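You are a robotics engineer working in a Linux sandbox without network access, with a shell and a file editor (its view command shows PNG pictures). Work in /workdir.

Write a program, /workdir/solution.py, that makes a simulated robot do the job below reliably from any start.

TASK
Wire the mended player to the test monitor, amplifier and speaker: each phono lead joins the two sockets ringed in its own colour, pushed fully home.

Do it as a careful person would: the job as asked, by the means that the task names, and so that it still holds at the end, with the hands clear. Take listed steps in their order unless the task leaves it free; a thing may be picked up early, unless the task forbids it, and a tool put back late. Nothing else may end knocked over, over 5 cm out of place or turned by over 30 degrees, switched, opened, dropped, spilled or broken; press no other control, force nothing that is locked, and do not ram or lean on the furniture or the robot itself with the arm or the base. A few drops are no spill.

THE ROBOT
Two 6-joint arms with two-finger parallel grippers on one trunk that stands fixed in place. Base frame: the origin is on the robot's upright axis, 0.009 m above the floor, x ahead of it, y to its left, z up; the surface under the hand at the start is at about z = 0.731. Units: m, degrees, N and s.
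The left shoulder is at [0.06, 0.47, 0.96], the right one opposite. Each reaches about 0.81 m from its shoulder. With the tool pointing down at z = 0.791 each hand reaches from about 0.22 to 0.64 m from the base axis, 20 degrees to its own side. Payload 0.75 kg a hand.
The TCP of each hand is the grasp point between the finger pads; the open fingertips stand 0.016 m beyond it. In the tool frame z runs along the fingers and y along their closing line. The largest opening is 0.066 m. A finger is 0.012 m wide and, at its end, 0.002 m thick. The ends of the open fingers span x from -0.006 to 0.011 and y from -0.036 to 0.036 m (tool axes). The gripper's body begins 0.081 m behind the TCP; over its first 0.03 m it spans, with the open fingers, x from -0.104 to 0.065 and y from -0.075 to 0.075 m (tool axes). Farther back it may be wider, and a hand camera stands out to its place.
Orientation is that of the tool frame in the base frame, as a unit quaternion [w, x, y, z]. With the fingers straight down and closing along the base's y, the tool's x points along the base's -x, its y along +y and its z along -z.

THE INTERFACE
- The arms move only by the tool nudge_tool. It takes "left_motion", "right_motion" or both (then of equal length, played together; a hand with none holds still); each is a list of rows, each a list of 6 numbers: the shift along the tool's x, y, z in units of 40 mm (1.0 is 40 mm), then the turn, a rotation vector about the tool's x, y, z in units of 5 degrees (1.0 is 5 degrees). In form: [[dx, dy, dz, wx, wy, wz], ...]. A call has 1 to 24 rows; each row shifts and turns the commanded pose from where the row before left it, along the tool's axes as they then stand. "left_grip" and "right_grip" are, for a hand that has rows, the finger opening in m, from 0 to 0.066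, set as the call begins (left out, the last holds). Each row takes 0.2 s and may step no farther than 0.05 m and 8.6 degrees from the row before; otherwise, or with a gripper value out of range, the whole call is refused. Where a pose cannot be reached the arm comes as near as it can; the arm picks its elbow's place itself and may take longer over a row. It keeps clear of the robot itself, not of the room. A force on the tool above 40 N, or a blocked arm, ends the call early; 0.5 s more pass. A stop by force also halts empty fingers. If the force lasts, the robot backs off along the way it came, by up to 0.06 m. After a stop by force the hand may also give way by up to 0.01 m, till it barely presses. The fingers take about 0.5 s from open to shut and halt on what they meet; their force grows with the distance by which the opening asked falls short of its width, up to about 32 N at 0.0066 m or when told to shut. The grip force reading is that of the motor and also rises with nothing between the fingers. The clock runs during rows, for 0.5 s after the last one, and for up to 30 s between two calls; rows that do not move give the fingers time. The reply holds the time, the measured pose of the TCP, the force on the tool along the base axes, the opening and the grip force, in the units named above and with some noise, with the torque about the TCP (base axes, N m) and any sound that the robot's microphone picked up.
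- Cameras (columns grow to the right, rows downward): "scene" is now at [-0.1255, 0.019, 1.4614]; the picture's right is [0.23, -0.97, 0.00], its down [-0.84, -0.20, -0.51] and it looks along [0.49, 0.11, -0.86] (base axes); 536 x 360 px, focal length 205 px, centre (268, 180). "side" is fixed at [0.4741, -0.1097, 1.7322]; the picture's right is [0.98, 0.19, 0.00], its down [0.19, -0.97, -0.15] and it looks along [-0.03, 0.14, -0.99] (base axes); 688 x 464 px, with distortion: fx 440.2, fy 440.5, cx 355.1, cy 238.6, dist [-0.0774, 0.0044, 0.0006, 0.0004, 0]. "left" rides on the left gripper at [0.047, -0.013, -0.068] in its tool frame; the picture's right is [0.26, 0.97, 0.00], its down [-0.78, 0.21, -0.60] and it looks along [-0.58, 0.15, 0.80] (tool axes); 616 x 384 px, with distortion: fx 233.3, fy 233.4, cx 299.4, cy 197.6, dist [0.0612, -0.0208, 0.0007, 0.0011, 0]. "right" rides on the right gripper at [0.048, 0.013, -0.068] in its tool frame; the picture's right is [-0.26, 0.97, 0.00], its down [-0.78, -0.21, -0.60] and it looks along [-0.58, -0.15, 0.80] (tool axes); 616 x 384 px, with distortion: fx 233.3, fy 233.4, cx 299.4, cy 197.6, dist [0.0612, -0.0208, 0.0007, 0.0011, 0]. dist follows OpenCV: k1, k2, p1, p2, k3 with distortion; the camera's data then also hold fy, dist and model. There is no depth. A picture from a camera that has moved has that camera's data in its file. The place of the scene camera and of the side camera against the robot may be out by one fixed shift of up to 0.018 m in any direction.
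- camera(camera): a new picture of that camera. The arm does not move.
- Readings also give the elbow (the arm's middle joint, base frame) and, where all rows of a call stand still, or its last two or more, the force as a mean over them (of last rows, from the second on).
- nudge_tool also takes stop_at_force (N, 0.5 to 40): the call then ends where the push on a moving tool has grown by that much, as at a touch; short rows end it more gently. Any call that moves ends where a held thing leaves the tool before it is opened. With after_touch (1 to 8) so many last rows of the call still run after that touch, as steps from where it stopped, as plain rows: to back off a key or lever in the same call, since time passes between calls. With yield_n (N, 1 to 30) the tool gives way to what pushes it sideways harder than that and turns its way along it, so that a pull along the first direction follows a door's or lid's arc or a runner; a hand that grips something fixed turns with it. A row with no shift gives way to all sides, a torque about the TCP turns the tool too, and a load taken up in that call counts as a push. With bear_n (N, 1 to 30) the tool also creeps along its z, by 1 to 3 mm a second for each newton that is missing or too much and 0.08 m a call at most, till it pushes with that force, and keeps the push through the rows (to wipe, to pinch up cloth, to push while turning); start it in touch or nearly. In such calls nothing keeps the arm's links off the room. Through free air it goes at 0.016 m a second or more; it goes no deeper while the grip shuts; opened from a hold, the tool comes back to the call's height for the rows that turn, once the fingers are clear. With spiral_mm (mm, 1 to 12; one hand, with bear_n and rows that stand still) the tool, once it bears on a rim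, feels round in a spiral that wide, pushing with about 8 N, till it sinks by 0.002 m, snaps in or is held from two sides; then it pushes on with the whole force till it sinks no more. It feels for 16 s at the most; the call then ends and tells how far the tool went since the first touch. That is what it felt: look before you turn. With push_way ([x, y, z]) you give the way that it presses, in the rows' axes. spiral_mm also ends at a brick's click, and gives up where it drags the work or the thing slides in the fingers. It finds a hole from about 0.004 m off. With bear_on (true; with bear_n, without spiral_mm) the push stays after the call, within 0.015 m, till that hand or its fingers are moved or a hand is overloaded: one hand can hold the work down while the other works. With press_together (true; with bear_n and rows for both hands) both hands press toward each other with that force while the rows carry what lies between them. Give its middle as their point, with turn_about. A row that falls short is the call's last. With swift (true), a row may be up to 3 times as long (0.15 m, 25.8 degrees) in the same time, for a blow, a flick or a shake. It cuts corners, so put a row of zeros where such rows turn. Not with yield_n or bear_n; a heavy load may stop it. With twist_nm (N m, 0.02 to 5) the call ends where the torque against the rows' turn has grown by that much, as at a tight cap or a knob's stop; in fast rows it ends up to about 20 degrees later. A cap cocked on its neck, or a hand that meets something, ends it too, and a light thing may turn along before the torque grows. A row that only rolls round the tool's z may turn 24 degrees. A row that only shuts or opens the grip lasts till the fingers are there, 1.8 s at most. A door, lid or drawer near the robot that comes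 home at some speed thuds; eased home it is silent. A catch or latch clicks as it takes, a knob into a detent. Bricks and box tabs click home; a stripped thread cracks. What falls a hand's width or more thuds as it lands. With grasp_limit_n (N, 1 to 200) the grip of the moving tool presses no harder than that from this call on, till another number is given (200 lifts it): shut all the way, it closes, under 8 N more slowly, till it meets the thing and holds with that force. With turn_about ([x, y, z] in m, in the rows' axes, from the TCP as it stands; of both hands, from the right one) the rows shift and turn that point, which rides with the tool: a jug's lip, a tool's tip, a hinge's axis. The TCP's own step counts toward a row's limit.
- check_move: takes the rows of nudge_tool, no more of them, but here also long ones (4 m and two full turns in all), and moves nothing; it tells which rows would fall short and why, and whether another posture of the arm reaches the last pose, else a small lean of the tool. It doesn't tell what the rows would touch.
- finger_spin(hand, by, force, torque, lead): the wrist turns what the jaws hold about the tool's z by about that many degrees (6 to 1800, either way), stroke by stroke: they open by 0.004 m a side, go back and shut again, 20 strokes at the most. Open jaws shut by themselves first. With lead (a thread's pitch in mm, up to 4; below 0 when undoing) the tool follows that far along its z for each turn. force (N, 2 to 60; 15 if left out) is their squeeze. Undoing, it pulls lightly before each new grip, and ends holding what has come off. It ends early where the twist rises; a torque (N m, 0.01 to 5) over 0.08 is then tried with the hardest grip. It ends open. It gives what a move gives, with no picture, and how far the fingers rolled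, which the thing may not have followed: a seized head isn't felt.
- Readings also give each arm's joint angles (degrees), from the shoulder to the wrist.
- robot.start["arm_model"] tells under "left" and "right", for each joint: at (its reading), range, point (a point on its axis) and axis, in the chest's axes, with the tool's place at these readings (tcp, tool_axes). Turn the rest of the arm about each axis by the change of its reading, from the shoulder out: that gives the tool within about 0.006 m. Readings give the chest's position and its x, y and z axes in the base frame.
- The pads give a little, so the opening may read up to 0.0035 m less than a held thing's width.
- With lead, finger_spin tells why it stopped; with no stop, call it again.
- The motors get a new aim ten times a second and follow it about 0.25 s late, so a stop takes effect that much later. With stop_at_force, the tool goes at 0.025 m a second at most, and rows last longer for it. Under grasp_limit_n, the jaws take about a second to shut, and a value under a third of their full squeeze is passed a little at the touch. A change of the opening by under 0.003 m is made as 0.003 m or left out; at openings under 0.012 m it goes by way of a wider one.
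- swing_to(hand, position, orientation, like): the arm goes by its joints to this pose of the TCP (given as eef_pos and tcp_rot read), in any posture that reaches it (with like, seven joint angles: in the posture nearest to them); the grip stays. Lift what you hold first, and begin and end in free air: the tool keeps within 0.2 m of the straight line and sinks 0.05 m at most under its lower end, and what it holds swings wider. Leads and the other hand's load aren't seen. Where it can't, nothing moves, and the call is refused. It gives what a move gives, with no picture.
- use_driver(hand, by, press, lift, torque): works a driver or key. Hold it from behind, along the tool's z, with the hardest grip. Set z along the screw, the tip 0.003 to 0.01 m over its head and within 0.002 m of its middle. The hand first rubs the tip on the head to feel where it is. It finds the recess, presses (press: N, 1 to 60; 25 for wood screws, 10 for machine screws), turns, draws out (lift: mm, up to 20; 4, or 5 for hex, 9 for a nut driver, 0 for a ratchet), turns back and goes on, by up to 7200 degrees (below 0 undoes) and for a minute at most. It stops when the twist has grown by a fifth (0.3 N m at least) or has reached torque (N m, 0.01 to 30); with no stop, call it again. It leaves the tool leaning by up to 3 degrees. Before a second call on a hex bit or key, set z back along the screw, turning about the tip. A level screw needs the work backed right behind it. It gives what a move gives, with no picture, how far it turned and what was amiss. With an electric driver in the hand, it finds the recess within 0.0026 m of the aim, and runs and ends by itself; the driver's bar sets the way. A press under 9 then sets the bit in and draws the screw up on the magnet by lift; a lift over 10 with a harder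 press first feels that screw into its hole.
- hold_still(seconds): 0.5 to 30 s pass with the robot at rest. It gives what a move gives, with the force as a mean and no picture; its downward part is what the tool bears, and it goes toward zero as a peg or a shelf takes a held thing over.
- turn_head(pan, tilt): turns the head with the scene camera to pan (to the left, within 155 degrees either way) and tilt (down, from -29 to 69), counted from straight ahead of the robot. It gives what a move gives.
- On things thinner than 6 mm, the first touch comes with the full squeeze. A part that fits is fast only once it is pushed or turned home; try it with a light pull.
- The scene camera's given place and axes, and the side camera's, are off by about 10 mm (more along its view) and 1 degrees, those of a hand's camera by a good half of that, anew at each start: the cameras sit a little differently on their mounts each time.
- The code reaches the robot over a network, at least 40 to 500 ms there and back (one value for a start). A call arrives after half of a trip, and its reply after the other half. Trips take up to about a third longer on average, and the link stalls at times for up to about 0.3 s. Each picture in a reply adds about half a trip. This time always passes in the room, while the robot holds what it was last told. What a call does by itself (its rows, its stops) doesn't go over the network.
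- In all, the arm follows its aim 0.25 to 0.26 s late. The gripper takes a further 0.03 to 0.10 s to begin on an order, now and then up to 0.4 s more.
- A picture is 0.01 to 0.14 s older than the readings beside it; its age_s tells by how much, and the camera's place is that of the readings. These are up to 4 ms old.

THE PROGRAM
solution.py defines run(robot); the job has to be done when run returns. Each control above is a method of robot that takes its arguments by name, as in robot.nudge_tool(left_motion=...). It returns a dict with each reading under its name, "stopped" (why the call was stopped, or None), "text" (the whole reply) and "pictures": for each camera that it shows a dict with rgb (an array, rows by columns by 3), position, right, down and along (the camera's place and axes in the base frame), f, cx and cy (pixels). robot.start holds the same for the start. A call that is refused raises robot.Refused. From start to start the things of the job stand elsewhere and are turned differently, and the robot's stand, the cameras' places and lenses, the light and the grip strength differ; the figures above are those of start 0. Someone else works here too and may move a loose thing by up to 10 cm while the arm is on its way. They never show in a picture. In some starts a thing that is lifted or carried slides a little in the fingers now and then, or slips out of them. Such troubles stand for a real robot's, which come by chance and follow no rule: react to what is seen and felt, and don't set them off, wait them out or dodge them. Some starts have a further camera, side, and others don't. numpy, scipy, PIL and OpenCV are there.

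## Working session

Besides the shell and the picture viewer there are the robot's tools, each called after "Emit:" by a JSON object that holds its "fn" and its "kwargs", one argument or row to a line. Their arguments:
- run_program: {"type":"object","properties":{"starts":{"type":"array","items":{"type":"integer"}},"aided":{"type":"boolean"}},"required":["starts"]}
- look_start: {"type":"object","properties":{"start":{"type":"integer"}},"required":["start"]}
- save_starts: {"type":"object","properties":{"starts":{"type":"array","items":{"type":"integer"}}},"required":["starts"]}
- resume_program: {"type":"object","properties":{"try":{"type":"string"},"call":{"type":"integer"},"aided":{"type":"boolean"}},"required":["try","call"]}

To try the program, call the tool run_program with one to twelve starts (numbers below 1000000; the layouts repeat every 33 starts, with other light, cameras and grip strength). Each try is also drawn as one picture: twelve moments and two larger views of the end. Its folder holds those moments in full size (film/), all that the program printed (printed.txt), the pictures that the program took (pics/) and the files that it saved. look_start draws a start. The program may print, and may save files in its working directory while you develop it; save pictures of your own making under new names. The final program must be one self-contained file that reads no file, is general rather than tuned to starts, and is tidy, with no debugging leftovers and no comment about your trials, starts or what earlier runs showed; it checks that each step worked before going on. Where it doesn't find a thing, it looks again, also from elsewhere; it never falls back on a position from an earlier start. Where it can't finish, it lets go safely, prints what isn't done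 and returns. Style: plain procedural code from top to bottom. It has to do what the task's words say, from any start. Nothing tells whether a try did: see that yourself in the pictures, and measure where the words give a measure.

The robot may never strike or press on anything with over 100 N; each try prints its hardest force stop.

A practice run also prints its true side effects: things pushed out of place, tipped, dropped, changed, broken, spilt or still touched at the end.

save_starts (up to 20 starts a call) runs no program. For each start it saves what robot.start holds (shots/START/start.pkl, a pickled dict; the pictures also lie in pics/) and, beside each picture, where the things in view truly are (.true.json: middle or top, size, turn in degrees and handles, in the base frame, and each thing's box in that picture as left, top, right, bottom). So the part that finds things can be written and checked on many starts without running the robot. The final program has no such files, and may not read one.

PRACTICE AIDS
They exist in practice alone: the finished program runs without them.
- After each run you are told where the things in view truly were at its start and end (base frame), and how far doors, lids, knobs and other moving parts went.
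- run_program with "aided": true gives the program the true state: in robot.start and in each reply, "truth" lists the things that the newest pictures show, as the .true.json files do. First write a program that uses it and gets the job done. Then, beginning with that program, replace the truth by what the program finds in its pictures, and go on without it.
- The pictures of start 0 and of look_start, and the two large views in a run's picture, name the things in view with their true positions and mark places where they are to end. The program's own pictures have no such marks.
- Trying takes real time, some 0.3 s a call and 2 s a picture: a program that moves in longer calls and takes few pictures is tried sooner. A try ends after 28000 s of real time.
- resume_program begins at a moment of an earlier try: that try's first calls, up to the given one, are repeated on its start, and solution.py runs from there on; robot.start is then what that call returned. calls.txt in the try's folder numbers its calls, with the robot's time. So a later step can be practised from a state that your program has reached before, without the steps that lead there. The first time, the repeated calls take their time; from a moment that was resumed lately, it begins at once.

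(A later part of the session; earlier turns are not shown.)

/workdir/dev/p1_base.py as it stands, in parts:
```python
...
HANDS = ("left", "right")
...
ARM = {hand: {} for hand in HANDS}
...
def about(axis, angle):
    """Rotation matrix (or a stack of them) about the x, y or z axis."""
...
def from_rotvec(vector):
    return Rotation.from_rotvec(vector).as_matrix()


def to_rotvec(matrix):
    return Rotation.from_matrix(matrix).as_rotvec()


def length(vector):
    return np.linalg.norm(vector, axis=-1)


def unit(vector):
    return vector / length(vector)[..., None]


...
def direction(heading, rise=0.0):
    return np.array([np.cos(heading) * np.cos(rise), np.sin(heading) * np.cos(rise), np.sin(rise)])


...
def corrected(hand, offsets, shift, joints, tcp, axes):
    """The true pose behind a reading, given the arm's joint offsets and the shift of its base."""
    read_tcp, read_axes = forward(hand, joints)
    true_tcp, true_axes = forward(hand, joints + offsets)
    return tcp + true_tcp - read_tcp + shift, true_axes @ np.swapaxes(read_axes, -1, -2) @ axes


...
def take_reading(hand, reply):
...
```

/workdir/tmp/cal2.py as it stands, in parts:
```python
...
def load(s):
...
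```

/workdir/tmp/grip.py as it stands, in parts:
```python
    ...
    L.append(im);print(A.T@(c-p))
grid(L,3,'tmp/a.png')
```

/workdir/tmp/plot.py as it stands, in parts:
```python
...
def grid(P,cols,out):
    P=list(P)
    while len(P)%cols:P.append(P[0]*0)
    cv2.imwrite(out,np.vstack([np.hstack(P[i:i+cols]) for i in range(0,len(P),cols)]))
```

```bash
cd /workdir && cat tmp/cal3.py | head -60 && cat tmp/mont.py tmp/plot.py && ls runs/005_start0 runs/005_start0/pics | head -30 && cat dev/e2.py && cat shots/0/pics/*left*.true.json | head -80
```

```text
__name__='x';exec(open('tmp/cal2.py').read())
def gn(f,x,it=6):
    for i in range(it):
        r=f(x);J=np.array([(f(x+e)-r)/1e-6 for e in np.eye(len(x))*1e-6]).T
        x=x-np.linalg.lstsq(J,r,rcond=None)[0]
    return x,f(x)
def rv(w):return Rot.from_rotvec(w).as_matrix()
def dres2(c,R,X,yaw,rad,rays,bias):
    n=np.c_[np.cos(yaw),np.sin(yaw),0*yaw][:,None];d=np.einsum('nij,nkj->nki',R,rays);dn=(d*n).sum(-1);t=((X-c)[:,None]*n).sum(-1)/dn;P=(c-X)[:,None]+d*t[...,None];r=np.linalg.norm(P,axis=-1);u=P/r[...,None]
    g=np.einsum('nki,nij->nkj',u-n*((u*d).sum(-1)/dn)[...,None],R[:,:,:2])*t[...,None]
    return (r-rad)/np.linalg.norm(g,axis=-1)*233-bias
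for s in [0,10,19]:
    T,V,X0,Y=load(s)
    W=V
    hi=np.array([v['h']=='right' for v in W])*1;J=np.array([v['J'] for v in W]);G=np.array([v['g'] for v in W]);P=np.array([v['p'] for v in W]);RT=np.array([v['Rt'] for v in W])
    M0=np.array([MOUNT[v['h']][0] for v in W]);M1=np.array([MOUNT[v['h']][1] for v in W])
    vi=np.array([i for i,v in enumerate(W) for o in v['O']]);ki=np.array([o[0] for v in W for o in v['O']]);RY=np.array([o[1] for v in W for o in v['O']])
    wt=np.where(vi<34,1,0.3)
    for model in ['joint','joint+tcp','joint+grav','joint+tcp+grav']:
        def cams(x):
            a=x[34:].reshape(2,24)[hi];d=np.einsum('nij,nj->ni',J,a[:,6:12]+('grav' in model)*a[:,18:]*G)+('tcp' in model)*a[:,12:18]
            Rt=rv(d[:,3:])@RT
            return P+d[:,:3]+np.einsum('nij,nj->ni',Rt,M0+a[:,:3]),Rt@rv(a[:,3:6])@M1
        sig=np.r_[[0.004]*3,[0.01]*3,[0.03]*6,[0.005]*3,[0.03]*3,[0.05]*6]
        def f(x,pt=False):
            X=x[:24].reshape(8,3);c,R=cams(x)
            if pt:
                Z=np.einsum('ni,nij->nj',X[ki]-c[vi],R[vi]);r=(Z[:,:2]/Z[:,2:]-RY.mean(1)[:,:2])*233
            else: r=dres2(c[vi],R[vi],X[ki],x[24+ki],x[32],RY,x[33])
            return np.r_[(r*wt[:,None]).ravel(),x[34:]/np.tile(sig,2),((X-X0)[:,0]*np.cos(Y)+(X-X0)[:,1]*np.sin(Y))[1:7]/0.0003,np.diff(X[1:7,2])[[0,1,3,4]]/0.0001,(x[24:32]-Y)/0.05,(x[32]-0.0115)/0.001,x[33]]
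        x,r=gn(lambda x:f(x,True),np.r_[X0.ravel(),Y,0.0115,0,np.zeros(48)],3);x,r=gn(f,x)
        print(s,model,'rms %.3f rad %.2f %.2f'%(np.sqrt(np.mean(r[:16*(vi<34).sum()]**2)),x[32]*1000,x[33]))
        if model in('joint+grav',):
          for i in range(2):
            a=x[34+24*i:][:24];print('   mount',a[:3]*1000,np.degrees(a[3:6]),'joint',np.degrees(a[6:12]),'g',np.degrees(a[18:]))
          X=x[:24].reshape(8,3);xb=x;cb=cams(x)
          print('  ',[np.round(rz(-Y[k])@(X[k]-np.r_[T[SK[k][0]]['centre'][:2],T[SK[k][0]]['foot_top_z'][0]])*1000,1).tolist() for k in range(8)],np.degrees(x[24:32]-Y))
          rr=r[:16*len(vi)].reshape(-1,16)/wt[:,None];print('  ',np.array([np.sqrt(np.mean(rr[vi==i]**2)) for i in range(len(W))]).round(1))
    pickle.dump((xb,cb),open(f'tmp/B{s}.pkl','wb'))
import sys,cv2,numpy as np
# usage: mont.py out cols scale [x0,y0,x1,y1|-] files...
out,cols,sc,crop=sys.argv[1],int(sys.argv[2]),float(sys.argv[3]),sys.argv[4]
L=[]
for f in sys.argv[5:]:
    im=cv2.imread(f)
    if crop!='-':
        x0,y0,x1,y1=map(int,crop.split(','));im=im[y0:y1,x0:x1]
    im=cv2.resize(im,None,fx=sc,fy=sc,interpolation=cv2.INTER_CUBIC if sc>=1 else cv2.INTER_AREA)
    if L and im.shape!=L[0].shape: im=cv2.resize(im,L[0].shape[1::-1])
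    cv2.putText(im,f.split('/')[-1][:-4],(3,12),0,0.45,(255,255,0),1)
    L.append(im)
while len(L)%cols:L.append(L[0]*0)
cv2.imwrite(out,np.vstack([np.hstack(L[i:i+cols]) for i in range(0,len(L),cols)]))
import cv2,numpy as np
COL=[(200,0,0),(0,0,220),(0,150,0),(0,140,255),(160,0,160),(120,120,0),(0,0,0),(128,128,128)]
def panel(series,title='',w=260,h=200,xl=None,yl=None,line=True):
    im=np.full((h,w,3),255,np.uint8)
    X=np.concatenate([s[0] for s in series]);Y=np.concatenate([s[1] for s in series])
    xl=xl or (np.nanmin(X),np.nanmax(X)+1e-9);yl=yl or (np.nanmin(Y),np.nanmax(Y)+1e-9)
    f=lambda x,y:(int(8+(x-xl[0])/(xl[1]-xl[0])*(w-16)),int(h-14-(y-yl[0])/(yl[1]-yl[0])*(h-30)))
    cv2.line(im,f(xl[0],0),f(xl[1],0),(200,200,200));cv2.line(im,f(0,yl[0]),f(0,yl[1]),(200,200,200))
    for k,(x,y) in enumerate(series):
        P=[f(a,b) for a,b in zip(x,y) if np.isfinite(b)]
        for i,p in enumerate(P):
            cv2.circle(im,p,2,COL[k%8],-1)
            if i and line:cv2.line(im,P[i-1],p,COL[k%8],1,16)
    cv2.putText(im,f'{title} y[{yl[0]:.3g},{yl[1]:.3g}]',(2,11),0,0.38,(0,0,0));cv2.putText(im,f'x[{xl[0]:.3g},{xl[1]:.3g}]',(2,h-3),0,0.38,(0,0,0))
    cv2.rectangle(im,(0,0),(w-1,h-1),(0,0,0));return im
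def grid(P,cols,out):
    P=list(P)
    while len(P)%cols:P.append(P[0]*0)
    cv2.imwrite(out,np.vstack([np.hstack(P[i:i+cols]) for i in range(0,len(P),cols)]))
runs/005_start0:
calls.txt
film
film.png
log.pkl
pics
printed.txt
solution.py

runs/005_start0/pics:
000_left.json
000_left.png
000_right.json
000_right.png
000_scene.json
000_scene.png
000_side.json
000_side.png
003_left.json
003_left.png
004_right.json
004_right.png
008_left.json
008_left.png
009_right.json
009_right.png
013_left.json
013_left.png
014_right.json
014_right.png
def run(robot):
    r = robot.start
    log = []
    cq = {h: ikn(h, *pose(r, h)) for h in ("left", "right")}
    def goq(Q, grip=None):
        rows = {h: rows_q(h, cq[h], Q[h]) for h in Q}
        n = max(len(v) for v in rows.values())
        for h in rows: rows[h] += [[0] * 6] * (n - len(rows[h]))
        for i in range(0, n, 24):
            kw = {h + "_motion": rows[h][i:i + 24] for h in Q}
            if grip is not None: kw.update({h + "_grip": grip for h in Q})
            r = robot.nudge_tool(**kw)
            if 'reach' in r['text']: print([l for l in r['text'].split('\n') if 'reach' in l])
        cq.update(Q)
        r.pop('truth', None)
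        log.append(('go', dict(cq), r))
        if r['stopped']: print(r['stopped'])
        return r
    def pic(c):
        r = robot.camera(camera=c); log.append(('pic', c, r)); return r
    def both(p, yaw, lean, grip=None, roll=0):
        goq({'left': ikn('left', p, Rot.from_euler('x', roll, degrees=True).as_matrix() @ tool(yaw, lean)), 'right': ikn('right', [p[0], -p[1] - 0.03, p[2]], Rot.from_euler('x', -roll, degrees=True).as_matrix() @ tool(-yaw, lean))}, grip)
        r = robot.hold_still(seconds=0.5); log.append(('hold', dict(cq), r))
        print(*[(np.round(np.degrees(cq[h][3:])), np.round(np.degrees(joints(r, h) - cq[h]), 1)) for h in cq])
        pic('left'); pic('right')
    log.append(('start', None, r))
    both([0.36, 0.15, 0.98], 0, 10)
    both([0.38, 0.15, 0.92], 0, 25)
    both([0.38, 0.15, 0.86], 0, 40)
    both([0.42, 0.11, 0.82], 0, 45)
    both([0.42, 0.20, 0.82], 0, 45)
    both([0.42, 0.28, 0.82], -10, 45)
    both([0.42, 0.22, 0.83], -35, 40)
    both([0.42, 0.14, 0.84], -30, 30)
    both([0.40, 0.17, 0.86], -60, 30)
    both([0.38, 0.22, 0.88], -90, 25)
    both([0.38, 0.17, 0.92], -90, 0)
    both([0.38, 0.17, 0.92], -90, 0, 0.03)
    both([0.38, 0.17, 0.92], -90, 0, 0.0124)
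    both([0.38, 0.16, 0.90], -45, 10, 0.066)
    both([0.40, 0.16, 0.86], 10, 25)
    both([0.42, 0.14, 0.84], 0, 35, None, -15)
    both([0.44, 0.12, 0.80], 0, 40)
    q0 = dict(cq)
    for a in [0.3, 0.6, 0.9, 1.2, 1.5, 1.8, 1.5, 1.2, 0.9, 0.6, 0.3, 0, -0.3, -0.6, -0.9, -1.2, -1.5, -1.8, -1.5, -1.2, -0.9, -0.6, -0.3, 0, 0.3, 0.6]:
        goq({h: q0[h] + np.radians(a) * np.array([1, 1, -1, 1, 1, 1]) for h in cq})
        pic('left'); pic('right')
    pickle.dump(log, open('log.pkl', 'wb'))
    print(' ' * 3000)
{"time_s": 0.0, "things": [{"name": "yellow phono lead", "centre": [0.365, 0.254, 0.734], "corners": [[0.298, 0.159, 0.737], [0.339, 0.142, 0.737], [0.421, 0.335, 0.733], [0.392, 0.349, 0.733]], "top_z": 0.737, "box": [249, -2, 379, 122]}, {"name": "yellow phono plug", "centre": [0.289, 0.137, 0.737], "size": [0.012, 0.012, 0.05], "yaw": -25.0, "tilt": 90, "foot_top_z": [0.731, 0.744]}, {"name": "yellow phono plug", "centre": [0.329, 0.12, 0.737], "size": [0.012, 0.012, 0.05], "yaw": -28.0, "tilt": 90, "foot_top_z": [0.731, 0.744], "box": [215, -2, 251, 30]}, {"name": "white phono lead", "centre": [0.468, 0.198, 0.734], "corners": [[0.434, 0.291, 0.733], [0.459, 0.09, 0.737], [0.502, 0.082, 0.737], [0.469, 0.297, 0.733]], "top_z": 0.737, "box": [202, 110, 338, 148]}, {"name": "white phono plug", "centre": [0.454, 0.067, 0.737], "size": [0.012, 0.012, 0.05], "yaw": 170.0, "tilt": 90, "foot_top_z": [0.731, 0.744], "box": [173, 97, 209, 113]}, {"name": "white phono plug", "centre": [0.497, 0.058, 0.737], "size": [0.012, 0.012, 0.05], "yaw": -13.0, "tilt": 90, "foot_top_z": [0.731, 0.744], "box": [170, 123, 204, 137]}, {"name": "red phono lead", "centre": [0.392, -0.228, 0.734], "corners": [[0.339, -0.311, 0.733], [0.367, -0.321, 0.733], [0.46, -0.135, 0.737], [0.421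, -0.116, 0.737]], "top_z": 0.737, "box": [-19, 5, 37, 74]}, {"name": "red phono plug", "centre": [0.431, -0.095, 0.737], "size": [0.012, 0.012, 0.05], "yaw": -27.0, "tilt": 90, "foot_top_z": [0.731, 0.744], "box": [34, 41, 82, 70]}, {"name": "red phono plug", "centre": [0.471, -0.113, 0.737], "size": [0.012, 0.012, 0.05], "yaw": 159.0, "tilt": 90, "foot_top_z": [0.731, 0.744], "box": [30, 71, 75, 97]}, {"name": "blue phono lead", "centre": [0.297, -0.151, 0.734], "corners": [[0.242, -0.235, 0.733], [0.273, -0.246, 0.733], [0.364, -0.057, 0.737], [0.324, -0.038, 0.737]], "top_z": 0.737}, {"name": "blue phono plug", "centre": [0.334, -0.017, 0.737], "size": [0.012, 0.012, 0.05], "yaw": 156.0, "tilt": 90, "foot_top_z": [0.731, 0.744]}, {"name": "blue phono plug", "centre": [0.374, -0.035, 0.737], "size": [0.012, 0.012, 0.05], "yaw": 156.0, "tilt": 90, "foot_top_z": [0.731, 0.744], "box": [75, -1, 123, 33]}, {"name": "test monitor", "centre": [0.606, 0.33, 0.828], "size": [0.17, 0.188, 0.193], "yaw": -86.0, "tilt": 0, "foot_top_z": [0.731, 0.924], "box": [278, 166, 402, 320]}, {"name": "mended player", "centre": [0.62, 0.09, 0.766], "size": [0.26, 0.18, 0.069], "yaw": -90.0, "tilt": 0, "foot_top_z": [0.731, 0.8], "box": [98, 136, 281, 256]}, {"name": "test amplifier", "centre": [0.622, -0.165, 0.775], "size": [0.22, 0.18, 0.087], "yaw": -90.0, "tilt": 0, "foot_top_z": [0.731, 0.818], "box": [-21, 111, 114, 172]}, {"name": "test speaker", "centre": [0.606, -0.384, 0.833], "size": [0.13, 0.183, 0.203], "yaw": -102.0, "tilt": 0, "foot_top_z": [0.731, 0.934]}]}
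```

View /workdir/start0/pics/000_side.png

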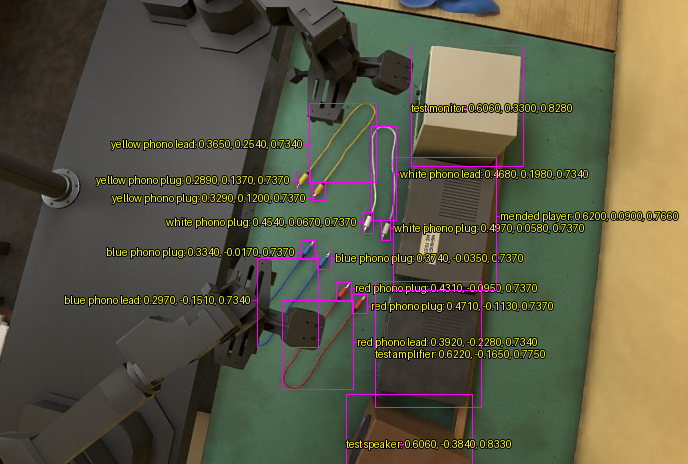

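View /workdir/start0/pics/000_left.png

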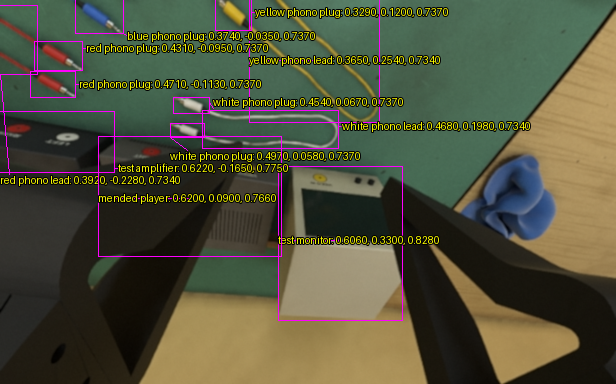

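```bash
cd /workdir && cat > tmp/q.py <<'E'
exec(open('dev/p1_base.py').read())
import pickle,json,glob
np.set_printoptions(precision=3,suppress=True,linewidth=200)
log=pickle.load(open('runs/005_start0/log.pkl','rb'))
n=0
for l in log:
    if l[0] in('go','hold'):last=l[2];k=l[0]
    if l[0]=='pic' and l[1]=='left':
        p=l[2]['pictures']['left'];take_reading('left',last);a=ARM['left']
        if n==0:print({k:v for k,v in p.items() if k!='rgb'},last['left_tcp_rot'],last['left_eef_pos'])
        n+=1
        if n%4==0:print(k,(np.array(p['position'])-a['tcp'])@a['axes']*1000,p['age_s'])
for s in range(33):
    T={}
    for f in glob.glob(f'shots/{s}/pics/*.true.json'):
        for t in json.load(open(f))['things']:T[t['name']]=t
    P=T['mended player'];R=about('z',np.radians(P['yaw']+90))
    print(s,P['centre'],P['yaw']+90,*[(((np.array(T[n]['centre'])-P['centre'])@R)[:2],T[n]['yaw']-P['yaw']) for n in('test monitor','test amplifier','test speaker')],[n for n in T if 'phono' not in n and 'test' not in n and 'player' not in n])
E
python3 tmp/q.py | sed 's/array//g'
```

```text
{'position': ([0.304, 0.138, 1.044]), 'right': ([-0.252,  0.966, -0.053]), 'down': ([0.658, 0.211, 0.723]), 'along': ([ 0.71 ,  0.147, -0.689]), 'f': 233.3, 'cx': 299.4, 'cy': 197.6, 'fy': 233.4, 'dist': ([ 0.061, -0.021,  0.001,  0.001,  0.   ]), 'model': 'radial', 'age_s': 0.036} [0.09, 0.0, 0.996, -0.003] [0.3615, 0.1511, 0.9861]
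hold [ 46.502 -13.507 -67.399] 0.037
hold [ 46.064 -13.457 -67.257] 0.033
hold [ 46.481 -13.368 -67.285] 0.032
hold [ 46.336 -13.035 -67.339] 0.016
go [ 46.343 -13.209 -67.212] 0.047
go [ 46.83  -13.336 -67.329] 0.047
go [ 46.128 -13.514 -67.01 ] 0.028
go [ 46.888 -12.977 -67.223] 0.022
go [ 46.071 -13.487 -67.144] 0.035
go [ 46.469 -13.477 -67.457] 0.026
0 [0.62, 0.09, 0.766] 0.0 (([-0.014,  0.24 ]), 4.0) (([ 0.002, -0.255]), 0.0) (([-0.014, -0.474]), -12.0) []
1 [0.6, 0.095, 0.767] 7.0 (([-0.002,  0.23 ]), 0.0) (([-0.001, -0.255]), 0.0) (([-0.041, -0.457]), -8.0) []
2 [0.584, 0.067, 0.773] -2.0 (([-0.004,  0.23 ]), 0.0) (([-0.   , -0.255]), 0.0) (([-0.001, -0.444]), 0.0) []Traceback (most recent call last):
  File "/workdir/tmp/q.py", line 18, in <module>
    print(s,P['centre'],P['yaw']+90,*[(((np.array(T[n]['centre'])-P['centre'])@R)[:2],T[n]['yaw']-P['yaw']) for n in('test monitor','test amplifier','test speaker')],[n for n in T if 'phono' not in n and 'test' not in n and 'player' not in n])
                                                  ~^^^
KeyError: 'test speaker'
```

```bash
cd /workdir && sed -i "s/'test speaker')\],/'test speaker') if n in T],/" tmp/q.py && python3 tmp/q.py | sed 's/array//g;s/[()]//g' | tail -33; python3 -c "
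import pickle,numpy as np
p=pickle.load(open('shots/3/start.pkl','rb'));print({k:v.tolist() if hasattr(v,'tolist') else v for k,v in p['pictures']['left'].items() if k!='rgb'});print(p.keys())"
```

```text
{'position': [0.304, 0.138, 1.044], 'right': [-0.252,  0.966, -0.053], 'down': [0.658, 0.211, 0.723], 'along': [ 0.71 ,  0.147, -0.689], 'f': 233.3, 'cx': 299.4, 'cy': 197.6, 'fy': 233.4, 'dist': [ 0.061, -0.021,  0.001,  0.001,  0.   ], 'model': 'radial', 'age_s': 0.036} [0.09, 0.0, 0.996, -0.003] [0.3615, 0.1511, 0.9861]
hold [ 46.502 -13.507 -67.399] 0.037
hold [ 46.064 -13.457 -67.257] 0.033
hold [ 46.481 -13.368 -67.285] 0.032
hold [ 46.336 -13.035 -67.339] 0.016
go [ 46.343 -13.209 -67.212] 0.047
go [ 46.83  -13.336 -67.329] 0.047
go [ 46.128 -13.514 -67.01 ] 0.028
go [ 46.888 -12.977 -67.223] 0.022
go [ 46.071 -13.487 -67.144] 0.035
go [ 46.469 -13.477 -67.457] 0.026
0 [0.62, 0.09, 0.766] 0.0 [-0.014,  0.24 ], 4.0 [ 0.002, -0.255], 0.0 [-0.014, -0.474], -12.0 []
1 [0.6, 0.095, 0.767] 7.0 [-0.002,  0.23 ], 0.0 [-0.001, -0.255], 0.0 [-0.041, -0.457], -8.0 []
2 [0.584, 0.067, 0.773] -2.0 [-0.004,  0.23 ], 0.0 [-0.   , -0.255], 0.0 [-0.001, -0.444], 0.0 []
3 [0.567, 0.123, 0.769] 5.0 [-0.003,  0.23 ], 0.0 [-0.002, -0.256], 0.0 []
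4 [0.6, 0.063, 0.779] -2.0 [-0.004,  0.23 ], 0.0 [-0.   , -0.255], 0.0 [-0.016, -0.45 ], 2.0 []
{'position': [0.2499, 0.1817, 1.1694], 'right': [-0.2526, 0.9674, 0.0183], 'down': [0.7841, 0.1935, 0.5898], 'along': [0.567, 0.1633, -0.8073], 'f': 233.3, 'cx': 299.4, 'cy': 197.6, 'fy': 233.4, 'dist': [0.0612, -0.0208, 0.0007, 0.0011, 0.0], 'model': 'radial', 'age_s': 0.024}
dict_keys(['stopped', 'text', 't', 'left_eef_pos', 'left_tcp_rot', 'left_force', 'left_wrist_torque', 'left_gripper_width', 'left_grip_force', 'left_joint angles', 'left_elbow', 'right_eef_pos', 'right_tcp_rot', 'right_force', 'right_wrist_torque', 'right_gripper_width', 'right_grip_force', 'right_joint angles', 'right_elbow', 'chest position', 'chest axes', 'head pan, tilt', 'pictures', 'arm_model'])Traceback (most recent call last):
  File "/workdir/tmp/q.py", line 17, in <module>
    P=T['mended player'];R=about('z',np.radians(P['yaw']+90))
      ~^^^^^^^^^^^^^^^^^
KeyError: 'mended player'
```

```bash
cd /workdir && sed -i "s/^    P=T\['mended player'\]/    if 'mended player' not in T:continue\n&/" tmp/q.py && python3 tmp/q.py | sed 's/array//g;s/[()]//g' | tail -27
```

```text
6 [0.594, -0.034, 0.772] -5.0 [-0.024,  0.243], 4.0 [ 0.001, -0.255], 0.0 [ 0.001, -0.446], 0.0 []
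7 [0.606, -0.019, 0.769] -4.0 [-0.002,  0.23 ], 0.0 [-0.001, -0.255], 0.0 [-0.013, -0.452], -3.0 []
8 [0.659, 0.08, 0.77] -1.0 [-0.028,  0.237], 4.0 []
9 [0.535, 0.125, 0.771] 6.0 [-0.021,  0.247], 5.0 [-0.001, -0.255], 0.0 [-0.011, -0.447], 1.0 []
10 [0.635, 0.067, 0.768] -1.0 [-0.031,  0.238], 5.0 []
11 [0.595, 0.052, 0.767] 5.0 [-0.003,  0.23 ], 0.0 [-0.002, -0.255], 0.0 []
12 [0.578, 0.005, 0.778] 1.0 [-0.023,  0.237], -1.0 [-0.   , -0.255], 0.0 [-0.015, -0.456], -5.0 []
13 [0.604, 0.062, 0.773] 4.0 [-0.005,  0.23 ], 0.0 [ 0.001, -0.255], 0.0 []
14 [0.589, 0.031, 0.768] -5.0 [-0.024,  0.231], 0.0 [-0.001, -0.255], 0.0 [-0.016, -0.447], 1.0 []
15 [0.544, 0.109, 0.769] 3.0 [-0.004,  0.23 ], 0.0 [ 0.001, -0.255], 0.0 [-0.   , -0.446], 0.0 []
16 [0.611, 0.107, 0.781] 4.0 [-0.004,  0.23 ], 0.0 [ 0.001, -0.255], 0.0 [-0.   , -0.445], 0.0 []
17 [0.643, 0.066, 0.782] 4.0 [-0.002,  0.23 ], 0.0 [-0.001, -0.255], 0.0 [-0.004, -0.445], 0.0 []
18 [0.641, 0.1, 0.78] 6.0 [-0.005,  0.23 ], 0.0 [ 0.   , -0.255], 0.0 [-0.002, -0.445], 0.0 []
19 [0.615, 0.114, 0.765] 5.0 [-0.003,  0.23 ], 0.0 [-0.001, -0.255], 0.0 [-0.021, -0.461], -7.0 []
20 [0.593, 0.117, 0.766] 5.0 [-0.01 ,  0.246], 4.0 [-0.001, -0.255], 0.0 [-0.004, -0.445], 0.0 []
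21 [0.541, 0.034, 0.78] -4.0 [-0.025,  0.232], 2.0 [ 0.002, -0.255], 0.0 [-0.022, -0.467], -13.0 []
22 [0.625, 0.076, 0.765] 5.0 [-0.017,  0.238], 4.0 [-0.001, -0.255], 0.0 [-0.013, -0.448], 0.0 []
23 [0.632, 0.123, 0.769] 6.0 [-0.025,  0.254], 16.0 [-0.002, -0.255], 0.0 [-0.006, -0.445], 0.0 []
24 [0.591, 0.027, 0.775] 1.0 [-0.021,  0.238], 4.0 [ 0.001, -0.255], 0.0 [-0.002, -0.445], 0.0 []
25 [0.608, 0.103, 0.78] 4.0 [-0.029,  0.239], 1.0 [-0.002, -0.254], 0.0 [-0.005, -0.445], 0.0 []
26 [0.601, 0.103, 0.779] 4.0 [-0.033,  0.255], 15.0 [-0.002, -0.254], 0.0 [-0.004, -0.445], 0.0 []
27 [0.601, 0.124, 0.768] 7.0 [-0.003,  0.23 ], 0.0 [-0.001, -0.255], 0.0 [-0.003, -0.445], 0.0 []
28 [0.594, -0.059, 0.773] -6.0 [-0.009,  0.245], 5.0 [-0.001, -0.256], 0.0 [-0.003, -0.446], 0.0 []
29 [0.625, 0.078, 0.773] -2.0 [-0.005,  0.23 ], 0.0 [ 0.001, -0.255], 0.0 [-0.014, -0.453], -5.0 []
30 [0.613, -0.023, 0.769] 2.0 [-0.011,  0.24 ], 4.0 [ 0.002, -0.255], 0.0 []
31 [0.639, 0.111, 0.768] 4.0 [-0.015,  0.243], 4.0 [ 0.001, -0.255], 0.0 [-0.01 , -0.449], -1.0 []
32 [0.631, 0.091, 0.774] 0.0 [-0.005,  0.23 ], 0.0 [ 0.001, -0.255], 0.0 [-0.012, -0.45 ], -1.0 []
```

```bash
cd /workdir && cat > dev/p2_vision.py <<'E'


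# ---------------------------------------------------------------- pictures

# The bench from left to right: each device's place along the row, its width and its height.
DEVICE_NAMES = ("monitor", "player", "amplifier", "speaker")
DEVICE_PLACE = np.array([0.235, 0.0, -0.255, -0.450])
DEVICE_WIDTH = np.array([0.170, 0.260, 0.220, 0.130])
DEVICE_HEIGHT = np.array([0.193, 0.069, 0.087, 0.203])
# The sockets: colour, device and distance to the left of the middle of its front.
SOCKET_COLOUR = ("yellow", "yellow", "white", "red", "white", "red", "blue", "blue")
SOCKET_DEVICE = np.array([0, 1, 1, 1, 2, 2, 2, 3])
SOCKET_OFFSET = np.array([-0.035, 0.075, -0.015, -0.075, 0.070, 0.010, -0.070, 0.010])
SOCKET_HEIGHT, RING_RADIUS = 0.039, 0.0115
BENCH = {}


def take_picture(robot, hand):
    """A hand camera's picture, scaled to the brightness of the mat, with the arm's readings."""
    arm = ARM[hand]
    picture = robot.camera(camera=hand)["pictures"][hand]
    rgb = picture["rgb"].astype(np.float32)
    red, green, blue = cv2.split(rgb)
    mat = (green > 1.15 * red) & (green > 0.95 * blue) & (green > 45)
    axes = picture_axes(picture) @ arm["given_mount"][1].T
    return dict(hand=hand, joints=arm["joints"], opening=arm["opening"], axes=axes,
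                tcp=picture["position"] - axes @ arm["given_mount"][0],
                rgb=rgb / np.median(green[mat] if mat.mean() > 0.02 else green),
                lens=np.array([[picture["f"], 0, picture["cx"]],
                               [0, picture.get("fy", picture["f"]), picture["cy"]], [0, 0, 1.0]]),
                distortion=np.array(picture.get("dist", np.zeros(5)), float))


def picture_axes(picture):
    return from_rotvec(to_rotvec(np.c_[picture["right"], picture["down"], picture["along"]]))


def camera_pose(view):
    arm = ARM[view["hand"]]
    tcp, axes = corrected(view["hand"], arm["offsets"], arm["shift"], view["joints"], view["tcp"], view["axes"])
    return tcp + axes @ arm["mount"][0], axes @ arm["mount"][1]


def pixels(view, camera, points):
    """Where points appear to a camera whose position and axes are given in the same frame."""
    x, y, z = np.moveaxis((points - camera[0]) @ camera[1], -1, 0)
    x, y = x / np.maximum(z, 1e-3), y / np.maximum(z, 1e-3)
    k1, k2, p1, p2, k3 = view["distortion"]
    r2 = np.minimum(x * x + y * y, 3)
    gain = 1 + r2 * (k1 + r2 * (k2 + r2 * k3)) + np.clip(2 * p1 * y + 2 * p2 * x, -0.1, 0.1)
    return np.stack([x * gain + p2 * r2, y * gain + p1 * r2], -1) @ view["lens"][:2, :2] + view["lens"][:2, 2]


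def rays(view, points):
    """Lines of sight through these pixels, in the camera's axes."""
    flat = cv2.undistortPointsIter(points[:, None], view["lens"], view["distortion"], None, None, (3, 20, 1e-6))
    return np.c_[flat[:, 0], np.ones(len(points))]


def sample(image, points):
    return cv2.remap(image, points.astype(np.float32), None, cv2.INTER_LINEAR, borderMode=cv2.BORDER_REPLICATE)


def strength(rgb, colour):
    """How strongly each pixel shows this colour: about 1 on a well-lit plug or ring, 0 on the mat."""
    red, green, blue = cv2.split(cv2.GaussianBlur(rgb, (0, 0), 0.7))
    if colour == "yellow":
        return np.minimum(red, 1.15 * green) - 1.5 * blue
    if colour == "red":
        return red - 1.6 * np.maximum(green, blue)
    if colour == "blue":
        return 1.5 * (blue - 0.5 * red - 0.7 * green)
    grey = np.minimum(np.minimum(red, green), 1.25 * blue)
    return 0.6 * (grey - 2 * np.maximum(green - red, 0) - 0.7 * np.maximum(red - 1.35 * blue, 0)) - 0.15


def find_edges(image, points, normals, reach):
    """The steepest fall of the image along each normal: its place and its steepness."""
    steps = np.arange(-reach, reach + 0.01, 0.25)
    fall = -np.diff(sample(image, points[:, None] + normals[:, None] * steps[:, None]), axis=1)
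    near_peak = abs(np.arange(fall.shape[1]) - fall.argmax(1)[:, None]) < 10
    weights = np.maximum(fall - 0.4 * fall.max(1)[:, None], 1e-9) * near_peak
    return points + normals * (weights @ (steps[1:] - 0.125) / weights.sum(1))[:, None], 4 * fall.max(1)


# ------------------------------------------- the cameras against the fingers

def finger_outline(opening):
    """Points on the fingertips' outline in the tool frame, and the outline's direction there."""
    edges = (([-0.0018, 0, 0.016], [0.369, -0.103, 1], np.linspace(-0.035, -0.002, 14)),
             ([-0.0018, 0, 0.016], [1, 0, 0], np.linspace(0.0015, 0.008, 8)),
             ([0.0078, 0.0018, 0.016], [0.21, 0.427, -1], np.linspace(0.002, 0.022, 12)))
    points = np.vstack([corner + np.outer(run, way) for corner, way, run in edges]) + [0, opening / 2, 0]
    ways = np.vstack([np.tile(way, (len(run), 1)) for _, way, run in edges])
    return np.vstack([points, points * [1, -1, 1]]), np.vstack([ways, ways * [-1, 1, -1]])


def fit_mount(hand, views):
    """Find where the camera really sits on the hand from the outline of the black fingers."""
    view, (position, axes) = views[0], ARM[hand]["given_mount"]
    image = cv2.GaussianBlur(np.mean([np.minimum(v["rgb"][..., 1], 1) for v in views], 0), (0, 0), 0.8)
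    points, ways = finger_outline(view["opening"])

    def mount(change):
        return position + change[:3], from_rotvec(change[3:]) @ axes

    normals = unit(pixels(view, (position, axes), points + 1e-4 * ways) - pixels(view, (position, axes), points))
    normals = normals[:, ::-1] * [1, -1]
    shifts = np.array(list(itertools.product(np.arange(-0.015, 0.0151, 0.0015), repeat=3)))
    outlines = pixels(view, (position, axes), points - shifts[:, None])
    dim = np.minimum(image, 0.5)
    contrast = (sample(dim, outlines + 4 * normals) - sample(dim, outlines - 4 * normals)).mean(1)
    change = np.r_[shifts[contrast.argmax()], 0, 0, 0]
    for reach in (6, 4, 3, 3):
        found, _ = find_edges(-image, pixels(view, mount(change), points), normals, reach)
        change = least_squares(
            lambda x: np.r_[((pixels(view, mount(x), points) - found) * normals).sum(1), x[3:] / 0.01],
            change, loss="cauchy", f_scale=reach / 6, x_scale="jac").x
    ARM[hand]["mount"] = mount(change)


# ------------------------------------------------------------- the sockets

def ellipse_points(ellipse):
    """Points round an OpenCV ellipse, their normals and the matrix that maps it to the unit circle."""
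    turn = np.linspace(0, 2 * np.pi, 48, endpoint=False)
    circle = np.c_[np.cos(turn), np.sin(turn)]
    shape = about("z", np.radians(ellipse[2]))[:2, :2] * np.array(ellipse[1]) / 2
    return ellipse[0] + circle @ shape.T, unit(circle @ np.linalg.inv(shape)), np.linalg.inv(shape)


def ring_outline(image, contour):
    """The exact outline of a blob if it is an ellipse with a dark middle."""
    if len(contour) < 20 or cv2.contourArea(contour, True) > -30:
        return None
    ellipse = cv2.fitEllipse(contour)
    short, long = sorted(ellipse[1])
    if not (short > 6 and long < 150 and abs(4 * cv2.contourArea(contour) / (np.pi * short * long) - 1) < 0.05):
        return None
    found, _ = find_edges(image, *ellipse_points(ellipse)[:2], 3)
    ellipse = cv2.fitEllipse(found.astype(np.float32))
    points, _, to_circle = ellipse_points(ellipse)
    spokes = found - ellipse[0]
    scatter = np.std(length(spokes) * (1 - 1 / length(spokes @ to_circle.T)))
    middle, band = sample(image, ellipse[0] + np.multiply.outer([0, 0.6], spokes))
    return points[::4] if scatter < 0.13 + 0.003 * long and middle[0] < 0.9 * np.percentile(band, 30) else None


def find_rings(view):
    """The coloured socket rings in a picture, as lines of sight to their outlines."""
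    rings = []
    for colour in dict.fromkeys(SOCKET_COLOUR):
        image, middles = strength(view["rgb"], colour), []
        for level in (0.9, 0.65, 0.45, 0.3, 0.2, 0.12):
            for contour in cv2.findContours(np.uint8(image > level), cv2.RETR_LIST, cv2.CHAIN_APPROX_NONE)[0]:
                outline = ring_outline(image, contour)
                if outline is not None and all(length(outline.mean(0) - middle) > 5 for middle in middles):
                    middles.append(outline.mean(0))
                    rings.append(dict(colour=colour, view=view, rays=rays(view, outline)))
    return rings


def ring_position(ring):
    """A ring's rough place, from its direction and apparent size."""
    position, axes = camera_pose(ring["view"])
    sights = unit(ring["rays"])
    spread = np.sqrt(2 * np.linalg.eigvalsh(np.cov(sights.T, bias=True))[-1])
    return position + axes @ unit(sights.mean(0)) * RING_RADIUS / spread


def ring_misfit(position, axes, sights, centre, yaw):
    """How far lines of sight pass from the outline of upright rings, in milliradians."""
    normal = np.stack([np.cos(yaw), np.sin(yaw), 0 * yaw], -1)[..., None, :]
    sights = sights @ np.swapaxes(axes, -1, -2)
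    toward = (centre - position)[..., None, :]
    facing = np.maximum((sights * normal).sum(-1, keepdims=True), 0.02)
    depth = (toward * normal).sum(-1, keepdims=True) / facing
    spokes = depth * sights - toward
    slope = (unit(spokes) - normal * (unit(spokes) * sights).sum(-1, keepdims=True) / facing) @ axes[..., :2]
    return 1000 * (length(spokes) - RING_RADIUS) / length(slope * depth)


def socket_places(devices, height):
    x, y, yaw = devices[SOCKET_DEVICE].T
    return np.c_[x - SOCKET_OFFSET * np.sin(yaw), y + SOCKET_OFFSET * np.cos(yaw), np.full(len(x), height)]


def match_rings(rings, places, tolerance):
    """Pairs of a ring and the socket of its colour that lies within the tolerance."""
    pairs = []
    for ring in rings:
        distances = length(places - ring_position(ring)) + (np.array(SOCKET_COLOUR) != ring["colour"])
        if distances.min() < tolerance:
            pairs.append((ring, distances.argmin()))
    return pairs


def guess_bench(rings):
    """Place a straight row of devices where it explains the most rings."""
    row = np.c_[np.zeros(4), DEVICE_PLACE, np.zeros(4)]
    guesses = [(row + (ring_position(ring) - place) * [1, 1, 0], ring_position(ring)[2])
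               for ring in rings for place, colour in zip(socket_places(row, 0), SOCKET_COLOUR)
               if colour == ring["colour"]]
    BENCH["devices"], BENCH["height"] = max(guesses, key=lambda guess: sum(
        len(match_rings(rings, socket_places(*guess), tolerance)) for tolerance in (0.04, 0.07)))


def calibrate(rings, tolerance):
    """Fit the devices' places and both arms' joint offsets to all the rings seen. Gives the matches."""
    pairs = match_rings(rings, socket_places(BENCH["devices"], BENCH["height"]), tolerance)
    seen = {hand: [np.array(column) for column in zip(*[
        (ring["view"]["joints"], ring["view"]["tcp"], ring["view"]["axes"], ring["rays"], socket)
        for ring, socket in pairs if ring["view"]["hand"] == hand])] for hand in HANDS}
    arm_spread = np.r_[np.radians([1, 1, 1, 2.5, 2.5, 2.5]), 0.002, 0.002, 0.002]
    row_spread = np.array([[0.02, 0.02, 0.15], [1, 1, 1], [0.002, 0.002, 0.005], [0.02, 0.02, 0.15]])

    def misfit(x, exact):
        devices, arms = x[:12].reshape(4, 3), x[13:].reshape(2, 9)
        in_row = (devices - devices[1]) @ about("z", devices[1, 2]) - np.outer(DEVICE_PLACE, [0, 1, 0])
        parts = [arms / arm_spread, in_row / row_spread]
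        for hand, arm in zip(HANDS, arms):
            if seen[hand]:
                joints, tcp, axes, sights, sockets = seen[hand]
                tcp, axes = corrected(hand, arm[:6], arm[6:], joints, tcp, axes)
                position, axes = tcp + axes @ ARM[hand]["mount"][0], axes @ ARM[hand]["mount"][1]
                centres = socket_places(devices, x[12])[sockets]
                if exact:
                    parts.append(ring_misfit(position, axes, sights, centres, devices[SOCKET_DEVICE[sockets], 2]) / 4)
                else:
                    parts.append(200 * (unit((centres - position)[:, None] @ axes)[:, 0] - unit(sights.mean(1))))
        return np.concatenate([part.ravel() for part in parts])

    x = np.concatenate([BENCH["devices"].ravel(), [BENCH["height"]]]
                       + [ARM[hand][key] for hand in HANDS for key in ("offsets", "shift")])
    for exact in (False, True):
        x = least_squares(misfit, x, args=(exact,), loss="soft_l1", f_scale=2, x_scale="jac", max_nfev=30).x
    BENCH.update(devices=x[:12].reshape(4, 3), height=x[12], table=x[12] - SOCKET_HEIGHT)
    for hand, arm in zip(HANDS, x[13:].reshape(2, 9)):
        ARM[hand].update(offsets=arm[:6], shift=arm[6:])
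    DEBUG("calibrate", len(rings), len(pairs), np.sqrt(np.mean(misfit(x, True)[30:] ** 2)))
    return pairs
E
cat > tmp/t1.py <<'E'
exec(open('dev/p1_base.py').read());exec(open('dev/p2_vision.py').read())
import pickle,time
DEBUG=print
np.set_printoptions(precision=2,suppress=True,linewidth=200)
class R:
    def camera(s,camera):return s.r
for s in (0,10,19):
    log=pickle.load(open(f'runs/005_start{s}/log.pkl','rb'));st=log[0][2];V=[];T={}
    for h in HANDS:
        take_reading(h,st);a=ARM[h];p=st['pictures'][h];m=((p['position']-a['tcp'])@a['axes'],a['axes'].T@picture_axes(p));a.update(given_mount=m,mount=m,offsets=np.zeros(6),shift=np.zeros(3))
    for l in log:
        if l[0]=='hold':[take_reading(h,l[2]) for h in HANDS]
        if l[0]=='pic' and len(V)<34:
            r=R();r.r=l[2];V.append(take_picture(r,l[1]));T.update({t['name']:t for t in l[2]['truth']})
    t=time.time()
    for h in HANDS:
      for n in (4,8,22):
        fit_mount(h,[v for v in V[:n] if v['hand']==h]);a=ARM[h];print(n,(a['mount'][0]-a['given_mount'][0])*1000,np.degrees(to_rotvec(a['mount'][1]@a['given_mount'][1].T)),end=' ')
      print()
    RR=[find_rings(v) for v in V];print(time.time()-t,[len(r) for r in RR])
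    guess_bench(sum(RR[:6],[]))
    for n,tol in((6,0.08),(14,0.04),(34,0.03)):
        calibrate(sum(RR[:n],[]),tol)
        print(*[(np.degrees(ARM[h]['offsets']),ARM[h]['shift']*1000) for h in HANDS])
        TT=[T[k] for k in('test monitor','mended player','test amplifier','test speaker')]
        print('   ',*[np.r_[(d[:2]-t['centre'][:2]+0.09*direction(np.radians(t['yaw']+90))[:2])*1000,np.degrees(d[2])-t['yaw']-90] for d,t in zip(BENCH['devices'],TT)],BENCH['table']-TT[1]['foot_top_z'][0],time.time()-t)
E
python3 tmp/t1.py | sed 's/array//g;s/[()]//g'
```

```text
4 [ 3.87 -2.85 -2.1 ] [-0.19  0.18  1.63] 8 [ 3.8  -2.58 -2.04] [-0.17  0.2   1.85] 22 [ 3.77 -2.83 -1.98] [-0.26  0.24  1.73] 
4 [-0.56 -5.43 -9.77] [-0.01  0.37  0.24] 8 [-0.61 -5.89 -9.66] [-0.17  0.44  0.07] 22 [-4.96 -0.96  2.64] [0.16 0.41 1.79] 
1.1115081310272217 [3, 5, 5, 5, 5, 4, 5, 3, 4, 2, 3, 3, 3, 4, 3, 2, 4, 4, 1, 2, 2, 2, 1, 2, 1, 2, 4, 5, 3, 3, 5, 4, 2, 3]
calibrate 27 27 0.458343133275936
[ 0.35, -0.07, -0.15,  2.63, -0.09, -1.06], [ 0.03, -0.38, -0.2 ] [-0.39, -1.09,  0.6 ,  2.07, -2.97,  0.25], [-0.03,  0.38,  0.2 ]
    [13.79  9.78 -0.81] [12.58  8.69  1.38] [15.97  8.92  1.26] [35.43 14.11 13.38] -0.004290346850081117 1.686807632446289
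calibrate 54 54 0.9360600000395292
[ 1.38,  0.08, -1.33,  2.92,  0.41, -0.71], [ 0.11,  1.98, -1.59] [-0.6 ,  0.79, -2.67,  1.57, -2.01, -0.61], [-0.11, -1.98,  1.59]
    [20.79 14.64  0.65] [24.57 15.44  2.48] [31.94 16.01  2.1 ] [41.99 16.34  1.39] 0.002214953463748448 2.08613920211792
calibrate 109 108 1.9857070510616335
[ 0.33, -0.3 , -0.97,  3.05,  0.31, -0.94], [-0.09, 10.12,  5.69] [ 0.22, -1.19, -1.7 ,  1.26, -2.28, -0.55], [  0.09, -10.13,  -5.69]
    [16.98 14.59 -0.47] [16.68 14.89  1.86] [19.75 14.58 -0.48] [28.3  19.77  7.52] 0.01104863073666773 2.3894784450531006
4 [ 3.32 -2.77 -5.02] [-0.18 -0.26 -0.31] 8 [1.36 2.15 1.1 ] [ 0.02 -0.02  1.3 ] 22 [ 3.14 -2.74 -4.99] [-0.21 -0.12 -0.27] 
4 [-1.89 -4.86 -6.23] [ 0.68 -0.25 -0.31] 8 [-1.47 -5.49 -6.03] [ 0.45 -0.59 -0.55] 22 [-6.45 -0.38  5.89] [ 0.83 -0.04  1.23] 
1.0564019680023193 [2, 3, 4, 7, 4, 6, 5, 3, 2, 1, 2, 2, 1, 2, 3, 3, 3, 5, 1, 2, 3, 3, 2, 3, 2, 3, 5, 4, 2, 3, 3, 5, 4, 2]
calibrate 26 26 0.44066083881855356
[ 1.97,  0.49,  0.32, -1.15,  3.45,  1.69], [ 0.58,  0.6 , -0.68] [ 1.13, -1.12,  1.47,  0.96, -3.97, -2.48], [-0.58, -0.6 ,  0.68]
    [-7.18 15.25  3.77] [-1.63 15.64  2.32] [ 6.34 15.46  2.4 ] [15.03 15.31  1.15] -0.009826279305123253 1.6595592498779297
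calibrate 44 42 1.0453954504282799
[ 3.18,  0.38, -0.54, -0.95,  3.72,  2.35], [0.6 , 4.72, 0.6 ] [ 1.04,  0.84, -2.36,  0.61, -2.86, -3.69], [-0.6 , -4.72, -0.6 ]
    [ 1.07 24.13  5.12] [10.68 24.95  3.28] [22.38 25.21  3.19] [33.98 23.98  1.79] -0.0015125282322921985 1.8738129138946533
calibrate 105 101 2.0403415298426246
[ 1.84,  0.6 , -0.28, -0.91,  3.64,  1.85], [0.43, 7.31, 0.75] [ 1.54,  0.44, -1.  ,  0.64, -3.44, -2.58], [-0.43, -7.31, -0.74]
    [-5.01 18.05  3.74] [ 0.01 18.54  2.18] [ 5.96 21.03  1.55] [19.19 26.11  4.22] -0.0044856249051878905 2.136003017425537
4 [-0.93 10.47 -1.78] [0.02 0.83 0.91] 8 [-0.83 10.49 -1.28] [-0.03  0.6   1.04] 22 [-0.96 10.57 -1.47] [0.05 0.75 1.05] 
4 [-3.91 -5.11  2.26] [-0.28 -0.34  0.42] 8 [-3.59 -5.91  2.45] [-0.62 -0.56  0.11] 22 [-3.9  -5.16  2.44] [-0.25 -0.36  0.35] 
1.0626211166381836 [2, 3, 4, 4, 5, 5, 4, 5, 3, 2, 1, 2, 4, 4, 2, 2, 3, 4, 1, 2, 1, 2, 1, 2, 2, 2, 3, 5, 1, 1, 5, 4, 3, 2]
calibrate 23 23 0.30303263220340726
[ 0.13, -0.17,  0.06,  0.65,  1.6 ,  3.96], [-0.03,  0.14,  0.4 ] [-0.25, -0.16,  0.16,  0.72,  0.22, -0.13], [ 0.03, -0.14, -0.4 ]
    [ 4.63 -2.53  0.12] [-0.13 -1.08 -0.47] [-1.   -1.72 -0.4 ] [ 0.54 -1.97  1.93] -0.004132151389476313 1.569532871246338
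calibrate 48 47 0.7368723260398112
[-0.08,  0.97, -2.05,  0.99,  2.26,  4.21], [-0.34,  3.19,  0.37] [-0.77, -0.29, -0.23,  0.59,  0.4 , -0.48], [ 0.34, -3.19, -0.37]
    [11.17 -8.75  0.17] [ 5.94 -6.44 -0.47] [ 4.51 -6.89 -0.55] [ 4.72 -6.75 -0.88] 0.0003711191165473027 1.7526028156280518
calibrate 96 94 0.9786208339919713
[-0.33,  0.79, -0.97,  1.15,  1.83,  3.18], [-0.2 ,  4.79,  2.68] [-0.12, -0.27, -0.22,  0.55,  0.37, -0.36], [ 0.2 , -4.79, -2.68]
    [ 5.2  -5.16 -0.38] [-0.24 -2.64  0.19] [ 0.49 -3.12 -0.19] [ 2.82 -2.81 -0.01] -0.0021172542731949795 1.9336652755737305
```

```bash
cd /workdir && cat > tmp/t2.py <<'E'
src=open('tmp/t1.py').read();exec(src[:src.index('for s in')]);exec(open('tmp/plot.py').read())
L=[]
for s in (0,10,19):
    exec('if 1:\n'+src[src.index('    log='):src.index('    t=time')])
    for h in HANDS:
        W=[v for v in V[:22] if v['hand']==h];fit_mount(h,W)
        im=np.mean([np.minimum(v['rgb'],1) for v in W],0)**0.7
        im=cv2.resize(np.uint8(im[:,:,::-1]*255),None,fx=1.5,fy=1.5)
        for p in pixels(W[0],ARM[h]['mount'],finger_outline(W[0]['opening'])[0]):cv2.circle(im,tuple(np.round(p*1.5+.25).astype(int)),1,(0,0,255),-1)
        L.append(im[180:480,150:800])
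grid(L,2,'tmp/a.png')
E
python3 tmp/t2.py
```

```text
(no output)
```

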